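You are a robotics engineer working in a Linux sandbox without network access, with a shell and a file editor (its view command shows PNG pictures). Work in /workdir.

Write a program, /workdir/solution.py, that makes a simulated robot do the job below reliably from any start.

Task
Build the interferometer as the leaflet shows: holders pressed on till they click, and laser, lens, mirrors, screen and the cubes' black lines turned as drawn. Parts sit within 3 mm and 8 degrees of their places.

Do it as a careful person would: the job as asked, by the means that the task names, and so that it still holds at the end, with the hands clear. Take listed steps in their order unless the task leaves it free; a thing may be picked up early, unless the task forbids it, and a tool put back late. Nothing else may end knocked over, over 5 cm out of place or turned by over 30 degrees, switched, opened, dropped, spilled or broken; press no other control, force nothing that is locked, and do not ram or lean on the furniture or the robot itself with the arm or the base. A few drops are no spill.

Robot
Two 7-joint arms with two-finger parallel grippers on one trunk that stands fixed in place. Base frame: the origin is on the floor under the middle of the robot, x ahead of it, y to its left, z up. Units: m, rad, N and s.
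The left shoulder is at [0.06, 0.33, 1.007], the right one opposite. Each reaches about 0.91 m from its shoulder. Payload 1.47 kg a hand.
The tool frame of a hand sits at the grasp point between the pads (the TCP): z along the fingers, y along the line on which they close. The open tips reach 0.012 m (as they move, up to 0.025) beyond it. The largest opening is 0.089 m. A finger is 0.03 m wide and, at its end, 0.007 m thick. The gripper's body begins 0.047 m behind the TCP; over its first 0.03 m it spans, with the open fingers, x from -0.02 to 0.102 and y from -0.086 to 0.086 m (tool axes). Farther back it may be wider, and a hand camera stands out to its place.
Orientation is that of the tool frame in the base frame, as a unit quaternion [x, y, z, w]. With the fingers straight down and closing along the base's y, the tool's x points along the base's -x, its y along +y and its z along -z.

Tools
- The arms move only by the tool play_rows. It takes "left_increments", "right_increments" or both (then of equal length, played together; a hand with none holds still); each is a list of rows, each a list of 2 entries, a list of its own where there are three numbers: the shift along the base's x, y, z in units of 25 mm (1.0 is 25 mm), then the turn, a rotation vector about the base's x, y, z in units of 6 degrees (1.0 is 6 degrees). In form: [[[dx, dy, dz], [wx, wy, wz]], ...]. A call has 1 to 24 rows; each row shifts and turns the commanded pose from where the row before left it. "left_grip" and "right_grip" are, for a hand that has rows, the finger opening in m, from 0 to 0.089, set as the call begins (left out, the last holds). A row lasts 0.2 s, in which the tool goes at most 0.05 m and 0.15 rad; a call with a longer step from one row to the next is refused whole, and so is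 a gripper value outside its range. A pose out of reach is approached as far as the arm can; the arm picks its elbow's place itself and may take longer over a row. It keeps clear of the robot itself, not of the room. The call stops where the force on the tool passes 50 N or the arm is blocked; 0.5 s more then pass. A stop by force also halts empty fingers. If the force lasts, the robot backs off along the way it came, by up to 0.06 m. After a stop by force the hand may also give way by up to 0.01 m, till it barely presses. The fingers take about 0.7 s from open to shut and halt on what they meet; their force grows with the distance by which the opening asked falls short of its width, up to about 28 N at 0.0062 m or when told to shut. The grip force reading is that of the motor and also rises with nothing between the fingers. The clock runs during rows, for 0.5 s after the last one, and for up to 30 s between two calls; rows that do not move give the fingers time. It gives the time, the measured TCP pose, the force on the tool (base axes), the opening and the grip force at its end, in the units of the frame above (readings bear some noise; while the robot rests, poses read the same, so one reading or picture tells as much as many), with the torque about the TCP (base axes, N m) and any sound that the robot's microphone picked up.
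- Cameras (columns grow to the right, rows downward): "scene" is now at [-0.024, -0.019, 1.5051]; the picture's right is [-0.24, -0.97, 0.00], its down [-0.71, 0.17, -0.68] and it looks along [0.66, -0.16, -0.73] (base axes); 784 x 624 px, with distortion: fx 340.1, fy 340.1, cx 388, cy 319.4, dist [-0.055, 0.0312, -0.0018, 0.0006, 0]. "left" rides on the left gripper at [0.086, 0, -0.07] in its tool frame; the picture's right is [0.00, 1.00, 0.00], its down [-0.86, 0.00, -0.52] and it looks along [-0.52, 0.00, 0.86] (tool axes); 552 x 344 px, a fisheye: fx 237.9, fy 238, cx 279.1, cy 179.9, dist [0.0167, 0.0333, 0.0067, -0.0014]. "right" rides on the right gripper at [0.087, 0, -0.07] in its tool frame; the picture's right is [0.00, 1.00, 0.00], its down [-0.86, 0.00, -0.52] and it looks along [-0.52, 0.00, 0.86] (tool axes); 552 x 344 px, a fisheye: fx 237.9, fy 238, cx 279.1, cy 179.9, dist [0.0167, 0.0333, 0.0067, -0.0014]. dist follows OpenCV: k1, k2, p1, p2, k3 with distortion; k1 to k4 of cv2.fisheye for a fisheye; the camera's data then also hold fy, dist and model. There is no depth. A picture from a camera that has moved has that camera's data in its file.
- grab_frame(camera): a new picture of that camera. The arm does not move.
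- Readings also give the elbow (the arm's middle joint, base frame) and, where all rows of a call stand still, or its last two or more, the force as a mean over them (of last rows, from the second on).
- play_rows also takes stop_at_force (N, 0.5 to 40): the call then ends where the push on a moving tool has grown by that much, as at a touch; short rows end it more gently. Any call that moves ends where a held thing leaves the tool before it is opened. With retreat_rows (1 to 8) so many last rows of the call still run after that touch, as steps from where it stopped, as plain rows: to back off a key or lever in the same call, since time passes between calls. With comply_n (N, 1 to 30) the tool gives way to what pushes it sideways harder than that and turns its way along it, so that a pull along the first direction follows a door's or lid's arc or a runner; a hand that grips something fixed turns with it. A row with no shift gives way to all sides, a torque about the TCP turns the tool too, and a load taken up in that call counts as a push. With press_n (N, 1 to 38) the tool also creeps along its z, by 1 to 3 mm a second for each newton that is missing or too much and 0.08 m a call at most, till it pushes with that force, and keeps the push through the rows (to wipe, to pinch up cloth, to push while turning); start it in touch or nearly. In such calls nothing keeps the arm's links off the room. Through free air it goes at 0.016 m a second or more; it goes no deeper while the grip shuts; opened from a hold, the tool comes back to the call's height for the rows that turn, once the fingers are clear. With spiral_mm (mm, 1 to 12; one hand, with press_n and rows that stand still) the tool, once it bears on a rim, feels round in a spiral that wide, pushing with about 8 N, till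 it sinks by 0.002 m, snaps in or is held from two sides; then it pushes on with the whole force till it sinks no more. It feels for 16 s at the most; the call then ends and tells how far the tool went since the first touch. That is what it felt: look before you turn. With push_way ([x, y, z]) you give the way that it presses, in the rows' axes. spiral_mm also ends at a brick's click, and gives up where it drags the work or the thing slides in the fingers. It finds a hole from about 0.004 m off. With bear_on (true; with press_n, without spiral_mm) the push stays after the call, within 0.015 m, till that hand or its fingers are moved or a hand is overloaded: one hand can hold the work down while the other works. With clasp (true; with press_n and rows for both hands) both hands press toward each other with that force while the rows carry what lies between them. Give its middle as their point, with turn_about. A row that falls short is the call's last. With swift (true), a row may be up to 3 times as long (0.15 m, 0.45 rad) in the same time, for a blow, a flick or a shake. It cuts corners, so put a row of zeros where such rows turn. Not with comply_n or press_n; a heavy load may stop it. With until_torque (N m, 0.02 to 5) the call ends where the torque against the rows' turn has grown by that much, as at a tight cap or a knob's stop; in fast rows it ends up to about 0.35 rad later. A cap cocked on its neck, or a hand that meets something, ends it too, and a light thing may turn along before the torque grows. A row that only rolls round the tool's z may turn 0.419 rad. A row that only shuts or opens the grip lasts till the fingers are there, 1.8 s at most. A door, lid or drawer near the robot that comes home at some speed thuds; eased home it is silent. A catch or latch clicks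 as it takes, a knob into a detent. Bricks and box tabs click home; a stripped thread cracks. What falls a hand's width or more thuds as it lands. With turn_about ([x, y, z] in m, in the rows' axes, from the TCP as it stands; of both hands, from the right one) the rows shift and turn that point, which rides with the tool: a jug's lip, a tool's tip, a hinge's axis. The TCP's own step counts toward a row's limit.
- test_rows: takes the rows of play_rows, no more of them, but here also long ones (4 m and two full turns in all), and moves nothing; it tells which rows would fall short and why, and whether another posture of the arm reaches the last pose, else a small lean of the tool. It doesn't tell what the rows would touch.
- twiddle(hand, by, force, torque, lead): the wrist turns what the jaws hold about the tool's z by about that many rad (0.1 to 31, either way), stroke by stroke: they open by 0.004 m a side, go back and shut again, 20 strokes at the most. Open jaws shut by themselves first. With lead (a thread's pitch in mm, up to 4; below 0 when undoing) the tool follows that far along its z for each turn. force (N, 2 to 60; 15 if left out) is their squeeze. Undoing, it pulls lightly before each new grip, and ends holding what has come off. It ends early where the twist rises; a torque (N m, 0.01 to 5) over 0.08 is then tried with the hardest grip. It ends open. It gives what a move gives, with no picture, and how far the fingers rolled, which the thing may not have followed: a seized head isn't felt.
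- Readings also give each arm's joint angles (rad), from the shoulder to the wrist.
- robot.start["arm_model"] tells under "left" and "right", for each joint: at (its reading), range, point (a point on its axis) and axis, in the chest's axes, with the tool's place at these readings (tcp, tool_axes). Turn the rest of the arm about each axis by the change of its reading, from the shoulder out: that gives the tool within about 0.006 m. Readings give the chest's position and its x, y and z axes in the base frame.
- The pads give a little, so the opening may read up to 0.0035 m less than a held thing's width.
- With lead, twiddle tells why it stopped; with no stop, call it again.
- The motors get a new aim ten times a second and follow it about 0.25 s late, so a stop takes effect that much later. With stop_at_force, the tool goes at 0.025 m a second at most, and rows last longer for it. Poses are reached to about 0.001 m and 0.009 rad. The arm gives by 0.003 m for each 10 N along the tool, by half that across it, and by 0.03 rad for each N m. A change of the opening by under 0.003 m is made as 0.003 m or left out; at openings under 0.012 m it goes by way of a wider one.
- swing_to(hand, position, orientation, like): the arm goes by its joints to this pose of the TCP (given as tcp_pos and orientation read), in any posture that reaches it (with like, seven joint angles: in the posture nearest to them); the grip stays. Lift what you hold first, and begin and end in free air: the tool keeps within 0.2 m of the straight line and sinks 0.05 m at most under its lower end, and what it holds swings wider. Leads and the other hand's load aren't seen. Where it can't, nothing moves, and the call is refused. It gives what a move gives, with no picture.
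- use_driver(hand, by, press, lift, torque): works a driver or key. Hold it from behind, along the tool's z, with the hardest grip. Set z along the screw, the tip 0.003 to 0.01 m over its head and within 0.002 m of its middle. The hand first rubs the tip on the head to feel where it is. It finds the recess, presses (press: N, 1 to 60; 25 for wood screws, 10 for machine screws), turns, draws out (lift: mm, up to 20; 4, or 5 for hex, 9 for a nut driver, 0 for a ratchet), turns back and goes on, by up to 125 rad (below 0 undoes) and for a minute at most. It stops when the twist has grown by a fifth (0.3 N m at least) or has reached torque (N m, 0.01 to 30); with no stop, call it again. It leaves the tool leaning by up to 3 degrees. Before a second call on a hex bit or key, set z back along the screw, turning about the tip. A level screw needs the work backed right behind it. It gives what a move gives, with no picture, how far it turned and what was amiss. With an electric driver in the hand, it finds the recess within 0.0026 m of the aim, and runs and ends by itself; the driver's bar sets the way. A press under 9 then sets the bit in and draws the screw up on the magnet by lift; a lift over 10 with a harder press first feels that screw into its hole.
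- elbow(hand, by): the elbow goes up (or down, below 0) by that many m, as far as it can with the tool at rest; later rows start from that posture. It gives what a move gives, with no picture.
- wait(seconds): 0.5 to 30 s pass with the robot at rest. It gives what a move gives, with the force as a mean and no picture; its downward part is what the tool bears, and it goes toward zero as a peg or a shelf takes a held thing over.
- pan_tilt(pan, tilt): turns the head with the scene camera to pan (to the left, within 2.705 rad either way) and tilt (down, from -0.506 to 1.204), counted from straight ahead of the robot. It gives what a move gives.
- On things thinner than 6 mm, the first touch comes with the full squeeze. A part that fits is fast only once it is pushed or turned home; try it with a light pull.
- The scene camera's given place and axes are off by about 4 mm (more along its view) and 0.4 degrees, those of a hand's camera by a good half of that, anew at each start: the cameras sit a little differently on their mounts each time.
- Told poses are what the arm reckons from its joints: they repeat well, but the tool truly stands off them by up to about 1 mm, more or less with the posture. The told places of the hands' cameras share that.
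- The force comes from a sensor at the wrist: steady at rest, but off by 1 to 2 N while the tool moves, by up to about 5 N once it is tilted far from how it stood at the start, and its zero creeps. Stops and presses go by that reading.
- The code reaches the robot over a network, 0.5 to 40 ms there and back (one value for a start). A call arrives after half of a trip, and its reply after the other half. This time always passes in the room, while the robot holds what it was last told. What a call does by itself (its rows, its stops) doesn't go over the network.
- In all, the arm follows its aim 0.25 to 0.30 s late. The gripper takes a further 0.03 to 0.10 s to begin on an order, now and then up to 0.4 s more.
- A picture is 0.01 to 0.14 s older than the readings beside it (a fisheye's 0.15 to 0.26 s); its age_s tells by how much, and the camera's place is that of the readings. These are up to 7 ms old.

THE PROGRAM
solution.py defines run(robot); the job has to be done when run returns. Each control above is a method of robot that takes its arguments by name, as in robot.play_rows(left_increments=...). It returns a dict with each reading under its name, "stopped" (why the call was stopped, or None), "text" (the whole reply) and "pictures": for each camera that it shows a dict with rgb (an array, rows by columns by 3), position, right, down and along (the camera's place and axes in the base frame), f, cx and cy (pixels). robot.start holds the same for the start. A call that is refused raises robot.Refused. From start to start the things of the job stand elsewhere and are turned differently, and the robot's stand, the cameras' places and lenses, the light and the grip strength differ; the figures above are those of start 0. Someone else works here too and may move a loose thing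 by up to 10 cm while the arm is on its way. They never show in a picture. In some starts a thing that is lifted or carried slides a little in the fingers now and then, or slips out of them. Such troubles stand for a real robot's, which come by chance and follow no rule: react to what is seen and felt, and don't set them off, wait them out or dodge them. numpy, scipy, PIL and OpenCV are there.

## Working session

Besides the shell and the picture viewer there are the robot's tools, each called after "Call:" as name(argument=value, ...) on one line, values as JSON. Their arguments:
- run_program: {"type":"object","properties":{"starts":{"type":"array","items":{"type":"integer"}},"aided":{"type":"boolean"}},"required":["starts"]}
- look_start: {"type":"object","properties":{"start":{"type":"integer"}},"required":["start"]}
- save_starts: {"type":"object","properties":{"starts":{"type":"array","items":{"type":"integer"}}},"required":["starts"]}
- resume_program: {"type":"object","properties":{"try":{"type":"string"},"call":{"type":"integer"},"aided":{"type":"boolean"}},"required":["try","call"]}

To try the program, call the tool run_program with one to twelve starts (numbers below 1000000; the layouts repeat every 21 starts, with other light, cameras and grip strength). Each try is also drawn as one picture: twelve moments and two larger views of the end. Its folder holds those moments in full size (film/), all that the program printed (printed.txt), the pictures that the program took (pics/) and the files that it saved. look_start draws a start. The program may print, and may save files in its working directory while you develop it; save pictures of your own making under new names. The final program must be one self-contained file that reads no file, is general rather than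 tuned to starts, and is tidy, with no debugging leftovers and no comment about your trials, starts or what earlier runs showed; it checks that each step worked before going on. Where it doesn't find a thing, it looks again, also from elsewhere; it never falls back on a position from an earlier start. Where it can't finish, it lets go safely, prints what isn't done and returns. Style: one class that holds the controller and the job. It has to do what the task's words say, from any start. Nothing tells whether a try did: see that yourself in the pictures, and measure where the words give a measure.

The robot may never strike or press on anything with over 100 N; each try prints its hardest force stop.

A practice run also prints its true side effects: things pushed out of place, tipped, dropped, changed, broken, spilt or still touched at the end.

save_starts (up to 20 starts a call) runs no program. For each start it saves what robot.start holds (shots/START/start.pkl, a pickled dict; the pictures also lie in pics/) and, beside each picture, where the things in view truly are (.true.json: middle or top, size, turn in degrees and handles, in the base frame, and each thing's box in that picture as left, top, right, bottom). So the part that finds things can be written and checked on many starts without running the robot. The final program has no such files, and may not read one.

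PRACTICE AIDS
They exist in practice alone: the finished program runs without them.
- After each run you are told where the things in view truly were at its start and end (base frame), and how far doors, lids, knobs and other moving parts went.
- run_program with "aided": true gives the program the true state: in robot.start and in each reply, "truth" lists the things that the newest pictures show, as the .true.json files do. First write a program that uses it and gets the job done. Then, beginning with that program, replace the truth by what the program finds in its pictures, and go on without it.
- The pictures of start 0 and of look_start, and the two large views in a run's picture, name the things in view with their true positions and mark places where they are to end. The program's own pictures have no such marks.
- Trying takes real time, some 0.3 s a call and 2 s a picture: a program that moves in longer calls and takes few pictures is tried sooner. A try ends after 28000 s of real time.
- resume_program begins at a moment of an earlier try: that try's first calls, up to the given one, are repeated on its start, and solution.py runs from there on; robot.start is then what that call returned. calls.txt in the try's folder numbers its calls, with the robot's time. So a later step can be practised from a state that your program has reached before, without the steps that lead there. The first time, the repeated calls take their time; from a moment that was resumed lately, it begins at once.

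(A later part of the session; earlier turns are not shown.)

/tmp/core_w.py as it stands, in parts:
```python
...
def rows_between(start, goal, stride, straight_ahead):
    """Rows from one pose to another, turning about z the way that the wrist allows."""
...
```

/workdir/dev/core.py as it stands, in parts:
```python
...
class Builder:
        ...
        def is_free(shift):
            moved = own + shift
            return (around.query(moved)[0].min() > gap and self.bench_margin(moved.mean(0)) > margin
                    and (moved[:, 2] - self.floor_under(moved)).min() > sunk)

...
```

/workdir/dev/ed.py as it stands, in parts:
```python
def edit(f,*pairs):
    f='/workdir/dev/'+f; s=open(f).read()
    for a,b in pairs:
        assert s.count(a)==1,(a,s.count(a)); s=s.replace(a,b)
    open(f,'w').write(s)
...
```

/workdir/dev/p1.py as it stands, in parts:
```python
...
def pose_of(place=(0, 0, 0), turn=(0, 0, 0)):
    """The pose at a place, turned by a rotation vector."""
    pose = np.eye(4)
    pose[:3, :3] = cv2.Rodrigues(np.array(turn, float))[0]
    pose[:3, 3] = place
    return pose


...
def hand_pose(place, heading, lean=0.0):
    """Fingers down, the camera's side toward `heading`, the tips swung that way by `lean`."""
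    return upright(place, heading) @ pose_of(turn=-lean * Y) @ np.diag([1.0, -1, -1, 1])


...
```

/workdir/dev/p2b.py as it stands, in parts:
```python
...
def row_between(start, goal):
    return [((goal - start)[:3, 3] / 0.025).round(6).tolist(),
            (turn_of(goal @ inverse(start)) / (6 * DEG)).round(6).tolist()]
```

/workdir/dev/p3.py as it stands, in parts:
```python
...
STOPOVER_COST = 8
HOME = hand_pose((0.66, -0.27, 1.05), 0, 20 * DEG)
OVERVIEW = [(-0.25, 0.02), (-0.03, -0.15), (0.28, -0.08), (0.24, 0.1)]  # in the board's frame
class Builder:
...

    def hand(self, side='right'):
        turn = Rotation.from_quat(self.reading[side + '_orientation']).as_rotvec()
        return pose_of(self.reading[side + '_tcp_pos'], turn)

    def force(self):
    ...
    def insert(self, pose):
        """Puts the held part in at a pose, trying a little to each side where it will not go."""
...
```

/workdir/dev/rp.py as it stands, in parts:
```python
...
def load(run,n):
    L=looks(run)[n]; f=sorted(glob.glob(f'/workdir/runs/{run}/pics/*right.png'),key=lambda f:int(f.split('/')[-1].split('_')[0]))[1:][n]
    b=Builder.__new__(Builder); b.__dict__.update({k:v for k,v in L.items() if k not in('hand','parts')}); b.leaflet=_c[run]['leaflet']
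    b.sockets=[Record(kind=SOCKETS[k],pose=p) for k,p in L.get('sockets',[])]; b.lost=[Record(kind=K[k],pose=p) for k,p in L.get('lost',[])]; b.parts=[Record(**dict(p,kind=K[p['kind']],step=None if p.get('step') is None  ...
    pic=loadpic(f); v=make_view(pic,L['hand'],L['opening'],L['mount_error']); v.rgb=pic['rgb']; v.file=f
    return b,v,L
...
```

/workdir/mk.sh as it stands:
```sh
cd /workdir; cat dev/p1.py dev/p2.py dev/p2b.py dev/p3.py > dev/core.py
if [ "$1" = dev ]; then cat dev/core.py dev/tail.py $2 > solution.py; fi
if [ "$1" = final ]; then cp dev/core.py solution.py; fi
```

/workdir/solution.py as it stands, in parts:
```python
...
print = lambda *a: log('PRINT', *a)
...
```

```bash
cd /workdir && sed -n 430,834p dev/p3.py; cat dev/tail.py dev/h_slip.py
```

```text
        @cache
        def moves(rest):
            holds = pinches(step.kind, (start, goals[rest][0]), self.floor_under,
                            exact=rest == 0 or most < 3)
            holds = list(islice(one_of_each_turn(self.easiest(holds, start, points), 'hand'), 16))
            return self.stopovers(holds, goals[rest], points)

        def whole_way(hold):
            onward = self.plan(step, hold.stopover, points, stops - 1)
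            return onward and changed(hold, cost=hold.cost + STOPOVER_COST + onward.cost)

        best = self.plan_fit(step, start, points)
        for stops in range(1, most + 1):
            if not best or best.cost > (stops + 0.2) * 1.5 * STOPOVER_COST:
                goals = list(self.resting_places(step, points))
                rests = range(len(goals) if stops > 1 or step.kind in POSTS else 1)
                firsts = one_of_each_turn(by_cost(sum(map(moves, rests), [])), 'stopover')
                ways = islice(filter(None, map(whole_way, firsts)), 12 // stops ** 2)
                best = next(by_cost(list(filter(None, [best, *ways]))), None)
        return best

    def plan_drag(self, part, points):
        """The best hold by which to drag a part to where it is easier to take, or None."""
        def is_free(shift):
            moved = own + shift
            return (around.query(moved)[0].min() > gap and self.bench_margin(moved.mean(0)) > margin
                    and (moved[:, 2] - self.floor_under(moved)).min() > sunk)

        def trouble(hold):
            goal = hold.stopover
            holds = self.easiest(pinches(part.kind, [goal], self.floor_under, exact=False), goal, points)
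            return (next(holds, Record(cost=25)).cost + 30 * norm((goal - part.pose)[:3, 3])
                    + 100 * max(0, norm((goal[:3, 3] - self.shoulder)[:2]) - 0.68))

        own, around = points_of([part]), KDTree(points)
        gap = min(around.query(own)[0].min() - MM, 4 * MM)
        sunk = min((own[:, 2] - self.floor_under(own)).min(), 0) - 2 * MM
        margin = min(self.bench_margin(own.mean(0)), 0.05)
        goals = []
        for angle in np.arange(0, 360, 22.5) * DEG + yaw_of(self.board):
            shifts = np.arange(1, 29)[:, None] * put(upright(0 * Z, angle), 2.5 * MM * X)
            goals += [shifted(part.pose, shift) for shift in list(takewhile(is_free, shifts))[7::10]]
        holds = list(islice(one_of_each_turn(self.easiest(touches(part), part.pose, points), 'hand'), 30))
        return next(by_cost(self.stopovers(holds, goals, points), trouble), None)

    def choose(self, step):
        """The part for a step and its hold: one on the board, else the farthest that is ready.

        A part that cannot be taken where it lies, or that keeps eluding the fingers, is dragged.
        """
        def rank(part):
            ready = is_standing(part.pose) and self.plan_fit(step, settled(part), self.obstacles(part))
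            place = middle_of(part)
            return not self.is_on_board(place), not ready, -norm((place - self.shoulder)[:2])

        if self.missing(step.kind):
            self.find(step)
        for part in sorted(self.loose(step.kind), key=rank):
            hold = self.plan(step, settled(part), self.obstacles(part))
            if (not hold or self.misses % 5 == 3) and not self.is_seated(part.pose):
                hold = self.plan_drag(part, self.obstacles(part)) or hold
            if hold:
                return part, hold
        for part in self.loose(step.kind):
            self.lose(part)
        raise RuntimeError('none was found that can be taken')

    # ------------------------------------------------------------ handling

    def above(self, part, hand):
        """The pose over a grasp in which the fingers just clear the part."""
        tips = put(hand, corners_of(finger_boxes(self.hold.width)))[:, 2].min()
        return shifted(hand, (points_of([part])[:, 2].max() + 0.018 - tips) * Z)

    def approach(self, step):
        """Chooses a part for a step and a hold, brings the open hand over it and measures it."""
        for _ in range(4):
            part, self.hold = self.choose(step)
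            model, start, board = step.kind, settled(part), self.board
            self.travel(self.above(part, start @ self.hold.hand), opening=self.hold.opening)
            view, guesses, spread = self.look(), [part.pose], RESTING
            if model is MIRROR and is_standing(start):
                guesses = spun(model, start, (0, 180))
            if model is MOUNT and is_standing(start):
                spread = (6, 6, 0.5, 2, 0.5, 8)
            score, pose = best_of(locate(model, guess, [view], self.others(part), 0.008, 10, spread)
                                  for guess in guesses)
            if score < LIKE:
                break
            part.pose = pose
            if model is HOLDER and abs(start[2, 2]) > 0.99:
                part.pose = shifted(start, (pose - start)[:3, 3])
            if is_near(start, settled(part)) and is_near(board, self.board, gap=0.01):
                return part
        self.lose(part)
        raise RuntimeError('it is not where it was')

    def is_gripping(self):
        return -4 * MM < self.reading['right_width'] - self.hold.width < 2.5 * MM

    def take(self, part):
        """Grips a part that lies under the open hand. The pads centre it and turn it square."""
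        hand = settled(part) @ self.hold.hand
        self.go_exactly(self.above(part, hand), 2 * MM)
        if self.move(hand, stride=0.005, touch=6):
            self.go_exactly(hand, 1.2 * MM)
        if norm((self.hand() - hand)[:3, 3]) > 3.5 * MM:
            self.lose(part)
            raise RuntimeError('the fingers met something')
        grip = inverse(self.hand()) @ part.pose
        self.set_fingers(self.hold.width - 0.01)
        if not self.is_gripping():
            self.set_fingers(max(self.hold.opening, self.reading['right_width'] + 0.008))
            self.lose(part)
            raise RuntimeError('the grip is not as wide as the part')
        pads = grip @ self.hold.hand @ pose_of(0.012 * Z)
        grip = turned(grip, pads[:3, 3], np.cross(pads[:3, 1], Y))
        self.held, self.grip, self.misses = part, shifted(grip, -pads[1, 3] * Y), 0

    def drag(self, part):
        """Draws a part along the table under the fingertips."""
        hand, shift = part.pose @ self.hold.hand, (self.hold.stopover - part.pose)[:3, 3] * [1, 1, 0]
        self.go_exactly(self.above(part, hand), 2 * MM)
        self.lose(part)
        if self.move(shifted(hand, -6 * MM * Z), stride=0.003, touch=3):
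            raise RuntimeError('it was not felt')
        self.bear_down(4 * MM)
        self.move(shifted(self.aim, shift), stride=0.005, touch=15)
        self.ease()
        self.go(shifted(self.aim, 0.03 * Z), stride=0.012)
        self.misses += 1

    def measure_grip(self, view):
        """Measures how the held part sits between the fingers, where it may have slid or swung."""
        model, expected, across = self.held.kind, view.hand @ self.grip, view.hand[:3, 1]
        ahead = unit(np.cross(across, Z))
        axes, pivot = np.c_[ahead, across, np.cross(ahead, across)], put(expected, model.contact)
        views = [aimed(view, self.others(), pivot)]
        poses = [shifted(turned(expected, pivot, angle * DEG * across), -4 * MM * Z)
                 for angle in range(-9, 10, 3)]
        slid = best_match(model, poses, views, 0.011, axes.T[2:])[1]
        slid = fit_part(model, slid, views, (1, 0.3, 2, 0.3, 2, 1), axes)
        kept = fit_part(model, expected, views, (0.7, 0.3, 0.7, 0.3, 0.7, 1), axes)
        kept_score, slid_score = (likeness(model, pose, views)[0] for pose in (kept, slid))
        if max(kept_score, slid_score) > LIKE:
            self.grip = inverse(view.hand) @ (slid if slid_score > kept_score + 0.1 else kept)
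        self.held.pose = view.hand @ self.grip

    def hand_for(self, pose, height=0.0):
        """The hand's pose that has the held part at some height over a pose."""
        return shifted(pose, height * Z) @ inverse(self.grip)

    def hover(self, pose):
        """Brings the held part over a pose and measures it there. Gives the view."""
        self.travel(self.hand_for(pose, self.held.kind.sink + 0.022), stride=0.03)
        if not self.is_gripping():
            raise RuntimeError('it has slipped out')
        view = self.look()
        self.measure_grip(view)
        return view

    def seat(self, step, spin):
        """The pose in which a step's part goes onto what stands on its stud."""
        goal, below = self.drawn(step, spin), self.stack(step.stud)
        if len(below) < 2:
            return goal
        post = below[-1]
        place = put(post.pose, post.kind.seat * Z)
        return upright((*place[:2], goal[2, 3]), yaw_of(goal) + self.askew(post))

    def askew(self, part):
        """How far a part is turned from the way that its step has it."""
        return wrap(yaw_of(part.pose) - yaw_of(self.drawn(part.step)), 2 * np.pi / part.kind.ways)

    def sees_seat(self, step, view):
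        """Whether a view shows what is to bear the held part. It notes a post that has turned."""
        below = self.stack(step.stud)
        if not below:
            return view.board is not None
        base = below[-1]
        things = self.others(base) + [self.held]
        score, pose = locate(base.kind, base.pose, [view], things, 0.002, 30, SEATED)
        if score > 1.5 * LIKE and base.kind.ways and not is_near(base.pose, pose, 3 * DEG):
            base.pose = pose
        return view.board is not None or score > 1.5 * LIKE

    def carry(self, step):
        """Brings the held part over its place and measures both. Gives the turn to put it in with."""
        for attempt in range(4):
            effort, spin = self.best_spin(step, self.hold, self.obstacles(self.held))
            if effort == np.inf:
                raise RuntimeError('it cannot be put in as it is held')
            seat = self.seat(step, spin)
            if not self.sees_seat(step, self.hover(seat)) and not attempt:
                self.find_board()
            elif is_near(seat, self.seat(step, spin)):
                return spin
        raise RuntimeError('it keeps moving')

    def short_of(self, pose):
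        """How far the held part is above a pose."""
        if not self.is_gripping():
            raise RuntimeError('it has slipped out')
        return (self.hand() - self.hand_for(pose))[2, 3]

    def touch_down(self, pose):
        """Lowers the held part to a pose, or a little past it. Tells whether it met something."""
        return not self.move(self.hand_for(pose, -8 * MM), stride=0.005, touch=4)

    def bear_down(self, by):
        """Pushes the held part down by a step. Tells whether the arm went on unstopped.

        The arm gives under load and would push outward, so the step leans toward the shoulder
        and follows the sideways force.
        """
        down = -Z - 0.3 * unit((self.aim[:3, 3] - self.shoulder) * [1, 1, 0])
        push = by * down + 0.15 * MM * self.force() * [1, 1, 0]
        return self.move(shifted(self.aim, push), stride=0.004)

    def click_on(self, pose):
        """Presses the held holder onto the stud at a pose. Tells whether it clicked."""
        self.touch_down(pose)
        unstopped = True
        while 'snap' not in self.reading['text']:
            if not unstopped or self.force()[2] > 43 or self.short_of(pose) < -0.018:
                return False
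            unstopped = self.bear_down(7 * MM if self.force()[2] < 25 else 4 * MM)
        return True

    def sink_in(self, pose):
        """Lowers the held part into its seat, pushing where it catches. Tells whether it is in."""
        slack = max(0.5 * self.held.kind.sink, 3 * MM)
        touched = self.touch_down(pose)
        for _ in range(6):
            short = self.short_of(pose)
            if short < 2 * MM or self.force()[2] > 12 or not self.bear_down(5 * MM):
                break
            if self.short_of(pose) < short - 2 * MM and self.force()[2] < 4:
                self.touch_down(pose)
        if not touched or self.short_of(pose) > slack:
            self.ease()
            self.measure_grip(self.look())
        return self.short_of(pose) < slack

    def insert(self, pose):
        """Puts the held part in at a pose, trying a little to each side where it will not go."""
        push = self.click_on if self.held.kind is HOLDER else self.sink_in
        for side in put(upright(0 * Z, heading_of(self.aim)), np.array([0 * X, X, -X, Y, -Y])):
            goal = shifted(pose, 2.5 * MM * side)
            self.go_exactly(self.hand_for(goal, self.held.kind.sink + 0.004), stride=0.01)
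            if push(goal):
                return
            self.ease()
        raise RuntimeError('it does not go home')

    def centre(self, pose):
        """Moves the seated part to the middle and the turn of a pose."""
        self.move(self.hand_for(pose, self.short_of(pose)), stride=0.006)

    def release(self, pose):
        """Lets go of the part that rests at a pose, and draws back."""
        part = self.held
        self.ease()
        self.set_fingers(self.hold.opening)
        self.held, part.pose = None, pose
        self.go(self.above(part, self.aim), stride=0.012, rests=3)

    def set_down(self, step, pose):
        """Sets the held part down, on the table or in a socket, to take it anew."""
        part, board = self.held, self.board
        self.hover(pose)
        if not is_near(board, self.board, gap=0.01):
            raise RuntimeError('the board has moved')
        if self.is_on_board(pose[:3, 3]):
            pose = upright(self.drawn(step)[:3, 3], yaw_of(pose))
        if self.is_seated(pose):
            self.insert(pose)
        else:
            self.go_exactly(self.hand_for(pose, 0.012))
            self.move(self.hand_for(pose, -0.02), stride=0.004, touch=3)
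        self.release(pose)
        self.lose(part)

    def put_away(self, step):
        """Sets the held part down: standing or lying if it can be, else just as it hangs."""
        points, plans = self.obstacles(self.held), []
        for goals in self.resting_places(step, points):
            plans += [changed(plan, cost=plan.cost + 5 * (not is_standing(goals[0])))
                      for plan in self.stopovers([self.hold], goals, points)]
        plan = next(by_cost(plans, lambda plan: self.chance.uniform(0, 2 * self.misses)), None)
        if plan and self.misses < 5:
            return self.set_down(step, plan.stopover)
        spot = self.chance.choice(self.free_spots(points)[:3])
        hand = hand_pose(spot, self.bearing(spot), 15 * DEG)
        return self.set_down(step, shifted(hand, (spot[2] - self.lowest(hand)) * Z) @ self.grip)

    def sits_as_drawn(self, part, step, views):
        """Measures a part that should be in its place."""
        spin = wrap(yaw_of(part.pose) - yaw_of(self.drawn(step)))
        period = 2 * np.pi / step.kind.ways
        goal = self.drawn(step, spin - wrap(spin, period))
        score, pose = locate(step.kind, goal, views, self.others(part), 0.002, 20, SEATED)
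        if score > LIKE:
            part.pose = pose
        return score > LIKE and is_near(goal, pose, 4.5 * DEG)

    def check(self, part, step, views):
        """Books a part if it sits as drawn, by the views or else by a closer look from all sides."""
        good = (self.sits_as_drawn(part, step, views) or self.sits_as_drawn(
            part, step, self.look_around(put(part.pose, part.kind.middle))))
        part.step = step if good else None
        if not good:
            self.lose(part)
        return good

    def build(self, step):
        """Does an entry of the leaflet, or moves its part on toward that."""
        if not self.held:
            part = self.approach(step)
            if not self.hold.width:
                return self.drag(part)
            self.take(part)
            if self.hold.stopover is not None:
                return self.set_down(step, self.hold.stopover)
        elif self.misses > 1:
            return self.put_away(step)
        part, spin = self.held, self.carry(step)
        self.insert(self.seat(step, spin))
        if step.kind is HOLDER:
            part.step = step
            return self.release(self.drawn(step, spin))
        self.centre(self.drawn(step, spin))
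        self.release(self.drawn(step, spin))
        if not self.check(part, step, [self.look()]):
            raise RuntimeError('it does not sit as drawn')

    def inspect(self):
        """Looks at the top part on each stud. Those that don't sit as drawn are to be done again."""
        views = [self.look_at(self.on_board(x, y, 0.06), 0.19)
                 for x, y in ((-0.07, -0.075), (0.075, -0.06), (0.1, 0.04))]
        for stud in STUDS:
            part = self.stack(stud)[-1]
            nearest = sorted(views, key=lambda view: norm((view.pose - part.pose)[:3, 3]))
            self.check(part, part.step, nearest[:2])

    def recover(self):
        """Gets the hand clear after a mishap."""
        self.ease()
        self.misses += 1
        if self.held and not self.is_gripping():
            self.held.pose = self.hand() @ self.grip
            self.lose(self.held)
            self.held = None
        self.move(self.clear(self.aim), stride=0.012)

    def attempt(self, what, action, *arguments):
        """Does something. Where that goes wrong, it says so, recovers and gives None."""
        try:
            return action(*arguments)
        except (RuntimeError, self.robot.Refused) as trouble:
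            print(f'{what}: {trouble}')
            self.recover()
            return None

    def get_ready(self):
        """Parks the left hand, and brings the right one over the table with its elbow up."""
        parked = hand_pose((0.36, 0.42, 1.1), np.pi)
        self.robot.play_rows(left_increments=rows_between(self.hand('left'), parked, 0.04, np.pi))
        self.swing_home()

    def assemble(self):
        """Works through the leaflet in its order, till all is done or one entry keeps failing.

        An entry that gives trouble waits for the others in its picture, which makes room.
        """
        tries = [0] * len(STEPS)
        while self.undone() and max(tries) < TRIES and self.misses < MISSES:
            if not self.held:
                step = min(self.undone(), key=lambda s: (s.picture, tries[STEPS.index(s)] // 4))
            tries[STEPS.index(step)] += 1
            self.attempt(name_of(step), self.build, step)
            if not self.undone():
                self.attempt('the last look', self.inspect)
        for _ in range(3):
            if self.held:
                self.attempt('letting go', self.put_away, step)

    def run(self):
        self.get_ready()
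        views = next(filter(None, (self.attempt('the board', self.calibrate)
                                   for _ in range(6))), None)
        if views:
            self.survey(views)
            self.assemble()
        self.move(shifted(self.clear(self.aim), 0.05 * Z))
        for step in self.undone():
            print('not done:', name_of(step))


def name_of(step):
    return f'the {step.kind.name} for the {step.stud}'


def run(robot):
    Builder(robot).run()


# ---- development tail
import pickle, time, os, traceback, copy
LOG = open('log.txt', 'w')
LOOKS = []
def log(*a):
    LOG.write(' '.join(str(x) for x in a) + '\n'); LOG.flush()
def fmt(p): return '(%.1f %.1f %.1f | %.1f %.1f %.1f)' % (*p[:3, 3] / MM, *turn_of(p) / DEG)
def fl(v, n=1): return '[' + ' '.join('%.*f' % (n, x) for x in v) + ']'
def snapshot(b):
    d = {k: copy.deepcopy(v) for k, v in vars(b).items() if k not in ('robot', 'reading', 'parts', 'held', 'leaflet', 'sockets', 'lost') and not callable(v)}
    d['parts'] = [dict(vars(p), kind=p.kind.name, held=p is b.held, step=None if p.step is None else STEPS.index(p.step)) for p in b.parts]
    d['sockets'] = [(next(n for n in SOCKETS if SOCKETS[n] is s.kind), s.pose) for s in b.sockets]
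    d['lost'] = [(p.kind.name, p.pose) for p in b.lost]
    return d
class Spy:
    def __init__(s, robot): s.r = robot; s.start = robot.start; s.Refused = robot.Refused; s.n = 0; s.truth = None
    def __getattr__(s, name):
        def call(**kw):
            r = getattr(s.r, name)(**kw); s.n += 1; b = s.b
            if name == 'grab_frame':
                LOOKS.append(dict(snapshot(b), call=s.n, hand=b.hand(), opening=b.reading['right_width'], truth=r.get('truth'), step=STEP[0], phase=STEP[1]))
                s.truth = r.get('truth')
                log('  #%d look %d' % (s.n, len(LOOKS) - 1))
            elif 'right_tcp_pos' in r:
                extra = [l for l in r['text'].split('\n') if not l.startswith(('left', 'right', 'chest', 'head', 'time', 'truth', 'stops so'))]
                e = np.array(r['right_tcp_pos']) - b.aim[:3, 3]
                log('  #%d t%.0f' % (s.n, r['time_s']), len(kw.get('right_increments', [])), fl(np.array(r['right_tcp_pos']) / MM), 'e', fl(e / MM), 'F', fl(r['right_force']), 'M', fl(r['right_torque'], 2), 'w%.1f' % (r['right_width'] / MM), 'T' if 'stop_at_force' in kw else '', 'Q', fl(np.degrees(r['right_joint angles']), 0), ' '.join(extra).replace('(right hand): the force on the tool changed by as much as was asked', 'TOUCH').split('; the commanded')[0][:200], 'SNAP' if 'snap' in r['text'] else '', 'THUD' if 'thud' in r['text'] else '')
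            return r
        return call
STEP = ['', '']
_likeness = likeness
def likeness(model, pose, views, shifts=None):
    if shifts is not None: return _likeness(model, pose, views, shifts)
    r = _likeness(model, pose, views)
    if GRIP: log('    like', '%.2f' % r[0])
    return r
GRIP = []
_locate = locate
def locate(model, pose, views, *a, **k):
    s, p = _locate(model, pose, views, *a, **k)
    if STEP[1] not in ('survey', 'find'): log('    locate', model.name, '%.2f' % s, fmt(inverse(pose) @ p))
    return s, p
def traced(name):
    f = getattr(Builder, name)
    def g(self, *a, **k):
        if name == 'build': STEP[0] = a[0].kind.name + '@' + a[0].stud; log('==', STEP[0])
        elif name == 'inspect': STEP[0] = 'inspect'; log('== inspect')
        elif name not in ('measure_grip', 'set_board', 'match_anyhow'): log('-', name); STEP[1] = name
        grip, board = self.grip, self.board
        if name == 'measure_grip': GRIP.append(1)
        try: r = f(self, *a, **k)
        except RuntimeError as e:
            if name in ('build', 'calibrate', 'inspect', 'put_away'): log('!!', STEP, e)
            raise
        GRIP.clear()
        if name == 'measure_grip': log('    grip change', fl(turn_of(self.grip @ inverse(grip)) / DEG), 'contact', fl((put(self.grip, self.held.kind.contact) - put(grip, self.held.kind.contact)) / MM))
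        if name == 'set_board' and board is not None: log('    board', fmt(inverse(board) @ self.board))
        if name == 'approach': log('    plan lean %.0f width %.1f cost %.1f' % (np.degrees(np.arccos(-(settled(r) @ self.hold.hand)[2, 2])), self.hold.width / MM, self.hold.cost), '' if self.hold.stopover is None else 'STOPOVER w%.0f %s up %s' % (self.hold.width / MM, fl(self.hold.stopover[:3, 3] / MM, 0), fl(self.hold.stopover[2, :3], 1)))
        if name == 'calibrate': log('    mount', fmt(self.mount_error), 'board', fmt(self.board))
        if name == 'survey': log('    parts', *['%s:%.2f' % (p.kind.name[:7], p.score) for p in self.parts])
        if name == 'match_anyhow': log('    anyhow %.2f' % r[0], '' if r[1] is None else 'at %s up %s' % (fl(put(r[1], a[0].middle) / MM, 0), fl(r[1][2, :3], 2)))
        if name == 'find':
            STEP[1] = 'approach'; p = self.parts[-1]
            log('    found', 'NOTHING' if self.missing(a[0].kind) else '%.2f at %s up %s' % (p.score, fl(put(p.pose, p.kind.middle) / MM, 0), fl(p.pose[2, :3], 2)))
        return r
    setattr(Builder, name, g)
for _n in 'build approach take drag carry insert centre release check measure_grip set_board calibrate survey recover find match_anyhow set_down put_away inspect'.split():
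    traced(_n)
def run(robot):
    spy = Spy(robot); b = spy.b = Builder(spy); t = time.time()
    try: harness(b) if 'harness' in globals() else b.run()
    except Exception: log(traceback.format_exc()); print(traceback.format_exc()[-200:])
    pickle.dump(dict(looks=LOOKS, leaflet=b.leaflet), open('looks.pkl', 'wb'))
    print('real %.0f s, cpu %.0f s, calls %d' % (time.time() - t, time.process_time(), spy.n))

print = lambda *a: log('PRINT', *a)
def harness(b):
    rng = np.random.default_rng(int(b.robot.start['pictures']['right']['f'] * 1e4) + SEED)
    todo = [s for s in STEPS if rng.random() < CHANCE.get(s.kind.name, CHANCE['other'])]
    take, build, undone = b.take, b.build, b.undone
    state = dict(step=None); given_up = []; tries = {}
    def my_take(part):
        take(part)
        if any(s is state['step'] for s in todo):
            todo[:] = [s for s in todo if s is not state['step']]
            up = b.clear(b.aim); a = rng.uniform(0, 2 * np.pi)
            way = unit((b.drawn(state['step']) - up)[:3, 3] * [1, 1, 0])
            b.go(up, turned(up, up[:3, 3], rng.uniform(2, 9) * DEG * np.array([np.cos(a), np.sin(a), 0])), stride=0.03)
            part.pose = b.hand() @ b.grip; b.held = None; b.lose(part)
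            b.move(shifted(b.aim, rng.uniform(0, 0.06) * way), opening=min(0.089, b.hold.width + 0.006), stride=0.03, rests=3)
            log('DROP'); raise RuntimeError('dropped')
    def my_build(step):
        state['step'] = step; n = tries[STEPS.index(step)] = tries.get(STEPS.index(step), 0) + 1
        if (n > 11 or b.misses > 6) and not b.held:
            log('DROP GIVEN UP', step.kind.name); b.misses = 0
            given_up.extend(s for s in STEPS[STEPS.index(step):] if s.stud == step.stud); return
        build(step)
    b.take, b.build = my_take, my_build
    b.undone = lambda: [s for s in undone() if not any(s is g for g in given_up)]
    inspect = b.inspect; b.inspect = lambda: None if given_up else inspect()
    b.run()
SEED = 0
CHANCE = {'holder': 0.15, 'other': 0.45}
```

```bash
cd /workdir && cat > dev/lint.py <<'EOF'
import ast, builtins, sys, symtable, re
f = sys.argv[1] if len(sys.argv) > 1 else 'dev/core.py'
src = open(f).read(); tree = ast.parse(src)
top = symtable.symtable(src, f, 'exec')
defined = {s.get_name() for s in top.get_symbols() if s.is_assigned() or s.is_imported() or s.is_namespace()}
used = set()
def walk(t):
    for s in t.get_symbols():
        if s.is_referenced() and (s.is_global() or t is top):
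            used.add(s.get_name())
            if s.get_name() not in defined and not hasattr(builtins, s.get_name()): print('UNDEFINED', s.get_name(), 'in', t.get_name())
        if t is not top and t.get_type() == symtable.SymbolTableType.FUNCTION and s.is_local() and not s.is_referenced() and s.get_name() not in ('_', 'self') and not s.get_name().startswith('.'):
            def inner(t, n): return any(n in [x.get_name() for x in c.get_symbols() if x.is_free()] or inner(c, n) for c in t.get_children())
            if not inner(t, s.get_name()): print('unused local', s.get_name(), 'in', t.get_name())
    for c in t.get_children(): walk(c)
walk(top)
print('unused globals', sorted(defined - used - {'run'}))
methods = {n.name for c in tree.body if isinstance(c, ast.ClassDef) for n in c.body if isinstance(n, ast.FunctionDef)}
stored, loaded = set(), set()
for n in ast.walk(tree):
    if isinstance(n, ast.Attribute) and isinstance(n.value, ast.Name) and n.value.id == 'self':
        (stored if isinstance(n.ctx, ast.Store) else loaded).add(n.attr)
print('unknown attrs', loaded - stored - methods, 'unused', (stored | methods) - loaded - {'__init__', 'run'})
print('long lines', [i + 1 for i, l in enumerate(src.split('\n')) if len(l) > 100])
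EOF
sh mk.sh; python3 dev/lint.py; grep -n "def rows_between" -A14 dev/old012/*.py runs/014_start21/solution.py 2>/dev/null | head -50; ls runs | tail -20
```

```text
unused local ys in lattice
unused local one in run
unused local other in run
unused local soft in run
unused local piece in run
unused local sight in aimed
unused local views in colour_clouds
unused local bounds in colour_clouds
unused local model in spun
unused local pose in spun
unused local things in locate
unused local rim in locate
unused local things in locate_anyhow
unused local pose in flips
unused local hand in holds_at
unused local width in holds_at
unused local cost in holds_at
unused local part in others
unused local eye in look_at
unused local inward in look_at
unused local heading in look_at
unused local side in look_around
unused local offset in look_around
unused local model in loose
unused local swing in survey
unused local model in free_sockets
unused local bench in match_anyhow
unused local margin in bench_spots
unused local found in find
unused local hold in lambda
unused local holds in stopovers
unused local goal in stopovers
unused local plan in lambda
UNDEFINED rows_between in get_ready
unused globals ['POST_SOCKET']
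unknown attrs set() unused set()
long lines [340, 717, 769, 1007, 1132, 1201, 1204, 1207, 1267, 1290, 1328, 1338, 1502, 1513, 1514, 1523, 1593, 1659, 1779, 1809]
dev/old012/p2b.py:67:def rows_between(start, goal, stride, straight_ahead):
dev/old012/p2b.py-68-    """Rows from one pose to another, turning about z the way that the wrist allows."""
dev/old012/p2b.py-69-    spin = wrap(heading_of(goal) - straight_ahead) - wrap(heading_of(start) - straight_ahead)
dev/old012/p2b.py-70-    first, last = (Rotation.from_matrix(pose[:3, :3]) for pose in (start, goal))
dev/old012/p2b.py-71-    tilt = (Rotation.from_rotvec(-spin * Z) * last * first.inv()).as_rotvec()
dev/old012/p2b.py-72-    shift = goal[:3, 3] - start[:3, 3]
dev/old012/p2b.py-73-    count = int(np.ceil(max(norm(shift) / stride, np.hypot(spin, norm(tilt)) / 0.13, 1e-6)))
dev/old012/p2b.py-74-    shares = np.linspace(0, 1, count + 1)[:, None]
dev/old012/p2b.py-75-    path = Rotation.from_rotvec(shares * spin * Z) * Rotation.from_rotvec(shares * tilt)
dev/old012/p2b.py-76-    turns = (path[1:] * path[:-1].inv()).as_rotvec() / (6 * DEG)
dev/old012/p2b.py-77-    return [[(shift / count / 0.025).tolist(), turn.tolist()] for turn in turns]
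--
runs/014_start21/solution.py:982:def rows_between(start, goal, stride, straight_ahead):
runs/014_start21/solution.py-983-    """Rows from one pose to another, turning about z the way that the wrist allows."""
runs/014_start21/solution.py-984-    spin = wrap(heading_of(goal) - straight_ahead) - wrap(heading_of(start) - straight_ahead)
runs/014_start21/solution.py-985-    first, last = (Rotation.from_matrix(pose[:3, :3]) for pose in (start, goal))
runs/014_start21/solution.py-986-    tilt = (Rotation.from_rotvec(-spin * Z) * last * first.inv()).as_rotvec()
runs/014_start21/solution.py-987-    shift = goal[:3, 3] - start[:3, 3]
runs/014_start21/solution.py-988-    count = int(np.ceil(max(norm(shift) / stride, np.hypot(spin, norm(tilt)) / 0.13, 1e-6)))
runs/014_start21/solution.py-989-    shares = np.linspace(0, 1, count + 1)[:, None]
runs/014_start21/solution.py-990-    path = Rotation.from_rotvec(shares * spin * Z) * Rotation.from_rotvec(shares * tilt)
runs/014_start21/solution.py-991-    turns = (path[1:] * path[:-1].inv()).as_rotvec() / (6 * DEG)
runs/014_start21/solution.py-992-    return [[(shift / count / 0.025).tolist(), turn.tolist()] for turn in turns]
runs/014_start21/solution.py-993-
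runs/014_start21/solution.py-994-
runs/014_start21/solution.py-995-# ---------------------------------------------------------------- the job
runs/014_start21/solution.py-996-
012_start33
012_start34
012_start35
013_start1
013_start10
013_start2
013_start3
013_start4
013_start6
013_start7
013_start8
014_start21
014_start26
014_start30
014_start33
014_start34
014_start35
014_start36
014_start37
015_start26
```

```bash
cd /workdir && python3 - <<'EOF'
import pickle,glob,numpy as np
for f in sorted(glob.glob('shots/*/start.pkl'), key=lambda s:int(s.split('/')[1])):
    s=pickle.load(open(f,'rb'))
    print(f.split('/')[1], np.round(s['left_tcp_pos'],2), np.round(s['left_orientation'],2), np.round(s['right_tcp_pos'],2), np.round(s['right_orientation'],2))
EOF
cat dev/ed.py; cat dev/brief.py
```

```text
0 [ 0.46 -0.07  1.04] [0. 1. 0. 0.] [ 0.35 -0.42  0.99] [-0.  1.  0. -0.]
1 [ 0.52 -0.03  1.03] [0. 1. 0. 0.] [ 0.46 -0.43  1.09] [0. 1. 0. 0.]
2 [ 0.39 -0.03  1.06] [0. 1. 0. 0.] [ 0.41 -0.49  1.07] [0. 1. 0. 0.]
3 [0.39 0.03 1.09] [-0.  1.  0.  0.] [ 0.42 -0.43  1.09] [ 0.  1.  0. -0.]
4 [ 0.39 -0.03  1.09] [0. 1. 0. 0.] [ 0.39 -0.5   1.04] [-0.  1.  0.  0.]
5 [ 0.45 -0.09  1.02] [0. 1. 0. 0.] [ 0.43 -0.48  1.02] [0. 1. 0. 0.]
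6 [0.39 0.04 1.09] [0. 1. 0. 0.] [ 0.42 -0.48  1.01] [-0.  1.  0. -0.]
7 [ 0.46 -0.01  1.08] [0. 1. 0. 0.] [ 0.42 -0.48  1.04] [0. 1. 0. 0.]
8 [0.46 0.01 1.04] [0. 1. 0. 0.] [ 0.47 -0.44  1.04] [-0.  1.  0.  0.]
9 [ 0.46 -0.06  1.01] [-0.  1. -0.  0.] [ 0.44 -0.47  1.05] [0. 1. 0. 0.]
10 [ 0.49 -0.02  1.05] [-0.  1.  0.  0.] [ 0.41 -0.5   1.04] [0. 1. 0. 0.]
11 [ 0.46 -0.    1.07] [-0.  1.  0.  0.] [ 0.38 -0.43  1.08] [ 0.  1. -0.  0.]
12 [0.45 0.43 1.05] [0. 1. 0. 0.] [ 0.38 -0.51  1.06] [0. 1. 0. 0.]
13 [ 0.46 -0.    1.09] [0. 1. 0. 0.] [ 0.42 -0.49  1.08] [0. 1. 0. 0.]
14 [ 0.39 -0.06  1.08] [0. 1. 0. 0.] [ 0.37 -0.38  1.08] [0. 1. 0. 0.]
15 [ 0.46 -0.    1.07] [0. 1. 0. 0.] [ 0.33 -0.46  1.03] [ 0.  1. -0.  0.]
16 [ 0.46 -0.07  1.02] [-0.  1.  0.  0.] [ 0.43 -0.47  1.02] [-0.  1.  0.  0.]
17 [ 0.46 -0.03  1.06] [0. 1. 0. 0.] [ 0.38 -0.46  0.99] [0. 1. 0. 0.]
18 [0.46 0.01 1.08] [0. 1. 0. 0.] [ 0.44 -0.48  0.99] [ 0.  1.  0. -0.]
19 [ 0.46 -0.01  1.  ] [-0.  1.  0.  0.] [ 0.19 -0.71  1.01] [-0.  1.  0.  0.]
def edit(f,*pairs):
    f='/workdir/dev/'+f; s=open(f).read()
    for a,b in pairs:
        assert s.count(a)==1,(a,s.count(a)); s=s.replace(a,b)
    open(f,'w').write(s)
def between(f,a,b,new):
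    f='/workdir/dev/'+f; s=open(f).read(); assert s.count(a)==1,a; i=s.index(a); j=s.index(b,i) if b else len(s); open(f,'w').write(s[:i]+new+s[j:])
import sys,re
def brief(run,only=False):
    L=open(f'/workdir/runs/{run}/log.txt').read().split('\n'); out=[]; ph=''; cur=''; fz=[]
    def flush():
        nonlocal cur,fz
        if fz: cur+=' P[%s]'%' '.join(fz); fz=[]
    for l in L:
        if l.startswith('=='): flush(); out.append(cur); a=l[3:].replace(' ','').split('@'); cur=a[0][:7]+'@'+a[-1][:6]
        elif l.startswith('- '): flush(); ph=l[2:]; cur+=' '+ph.upper() if ph in('survey','put_away','set_down') else ''
        elif l.startswith('!!'): flush(); cur+=' !!'+l.split(']')[-1][:60]
        elif l.startswith('DROP'): cur+=' '+l
        elif 'locate' in l:
            m=re.search(r'(\d\.\d\d) \((\S+) (\S+) (\S+) \| (\S+) (\S+) (\S+)\)',l); v=[float(x) for x in m.groups()[1:]]
            big=max(map(abs,v[:3]))>1.5 or (abs(v[5])>2.5 and 'holder' not in l)
            cur+=' %s%s'%({'approach':'A','check':'C','carry':'S'}.get(ph,ph[:2]),m[1][1:])+('(%s,%s,%s|%s)'%(m[2],m[3],m[4],m[7]) if big else '')
        elif 'plan lean' in l: cur+=' L%s'%l.split()[2]+(' '+l[l.index('STOP'):] if 'STOP' in l else '')
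        elif ' anyhow ' in l: cur+=' any'+l.split()[1][1:]
        elif ' found ' in l: cur+=' '+l.strip()
        elif ' like ' in l: cur+=' '+l.split()[1][1:]
        elif 'grip change' in l:
            a=re.findall(r'\[(.*?)\]',l); c=a[1].split(); r=a[0].split()[1]
            if max(abs(float(x)) for x in c+[r])>1.4: cur+=' G(%s,%s|%s)'%(c[0],c[2],r)
        elif 'board (' in l and 'mount' not in l:
            v=[float(x) for x in re.findall(r'-?\d+\.\d',l)]
            if max(map(abs,v[:2]))>4.5: cur+=' BOARD(%.0f,%.0f,%.0f)'%(v[0],v[1],v[5])
        elif ph in('insert',) and ' F [' in l:
            z=re.search(r'\[\S+ \S+ (\S+)\] e',l)[1]; f=re.search(r'F \[\S+ \S+ (\S+)\]',l)[1]
            if len(fz)==0: z0=float(z); fz.append('')
            else: fz.append('%.1f:%.0f%s'%(z0-float(z),float(f),'S' if 'SNAP' in l else 'B' if 'blocked' in l else 'T' if 'TOUCH' in l else ''))
            if fz[0]=='' and len(fz)>1: fz.pop(0)
        elif 'Error' in l: cur+=' '+l
    flush(); out.append(cur)
    t=[l for l in L if re.match(r'  #\d+ t',l)][-1].split()[:2]
    if only: out=[o for o in out if re.search(r'!!|BOARD|G\(|STOP|found|DROP|inspect|Error',o)]
    return out+[' '.join(t)]
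if __name__=='__main__':
    for r in sys.argv[1:]:
        if r!='-s': print('####',r); print('\n'.join(brief(r,'-s' in sys.argv)))
```

```bash
cd /workdir && python3 - <<'EOF'
import sys; sys.path.insert(0,'dev')
from ed import *
edit('p3.py',("""        parked = hand_pose((0.36, 0.42, 1.1), np.pi)
        self.robot.play_rows(left_increments=rows_between(self.hand('left'), parked, 0.04, np.pi))
""","""        way = PARKING - self.reading['left_tcp_pos']
        self.robot.play_rows(left_increments=[row_between(pose_of(), pose_of(way / 20))] * 20)
"""),
("""HOME = hand_pose(""","""PARKING = np.array([0.36, 0.42, 1.1])  # of the left hand
HOME = hand_pose("""),
("""    def hand(self, side='right'):
        turn = Rotation.from_quat(self.reading[side + '_orientation']).as_rotvec()
        return pose_of(self.reading[side + '_tcp_pos'], turn)
""","""    def hand(self):
        turn = Rotation.from_quat(self.reading['right_orientation']).as_rotvec()
        return pose_of(self.reading['right_tcp_pos'], turn)
"""))
s=open('dev/lint.py').read()
a=s.index("        if t is not top and t.get_type()"); b=s.index("    for c in t.get_children(): walk(c)")
s=s[:a]+s[b:]
s+='''
for fn in ast.walk(tree):
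    if isinstance(fn, ast.FunctionDef):
        st={n.id for n in ast.walk(fn) if isinstance(n, ast.Name) and isinstance(n.ctx, ast.Store)}|{a.arg for a in fn.args.args}
        ld={n.id for n in ast.walk(fn) if isinstance(n, ast.Name) and isinstance(n.ctx, ast.Load)}
        if st-ld-{'_','self'}: print('unused local', st-ld-{'_','self'}, 'in', fn.name)
'''
s=s.replace("sorted(defined - used - {'run'})","sorted(defined - {n.id for n in ast.walk(tree) if isinstance(n, ast.Name) and isinstance(n.ctx, ast.Load)} - {'run'})")
open('dev/lint.py','w').write(s)
EOF
sh mk.sh dev dev/h_slip.py; python3 dev/lint.py
```

```text
unused globals []
unknown attrs set() unused set()
long lines [340, 717, 769, 1007, 1133, 1202, 1205, 1208, 1268, 1291, 1329, 1339, 1503, 1514, 1515, 1524, 1594, 1660, 1780, 1810]
```

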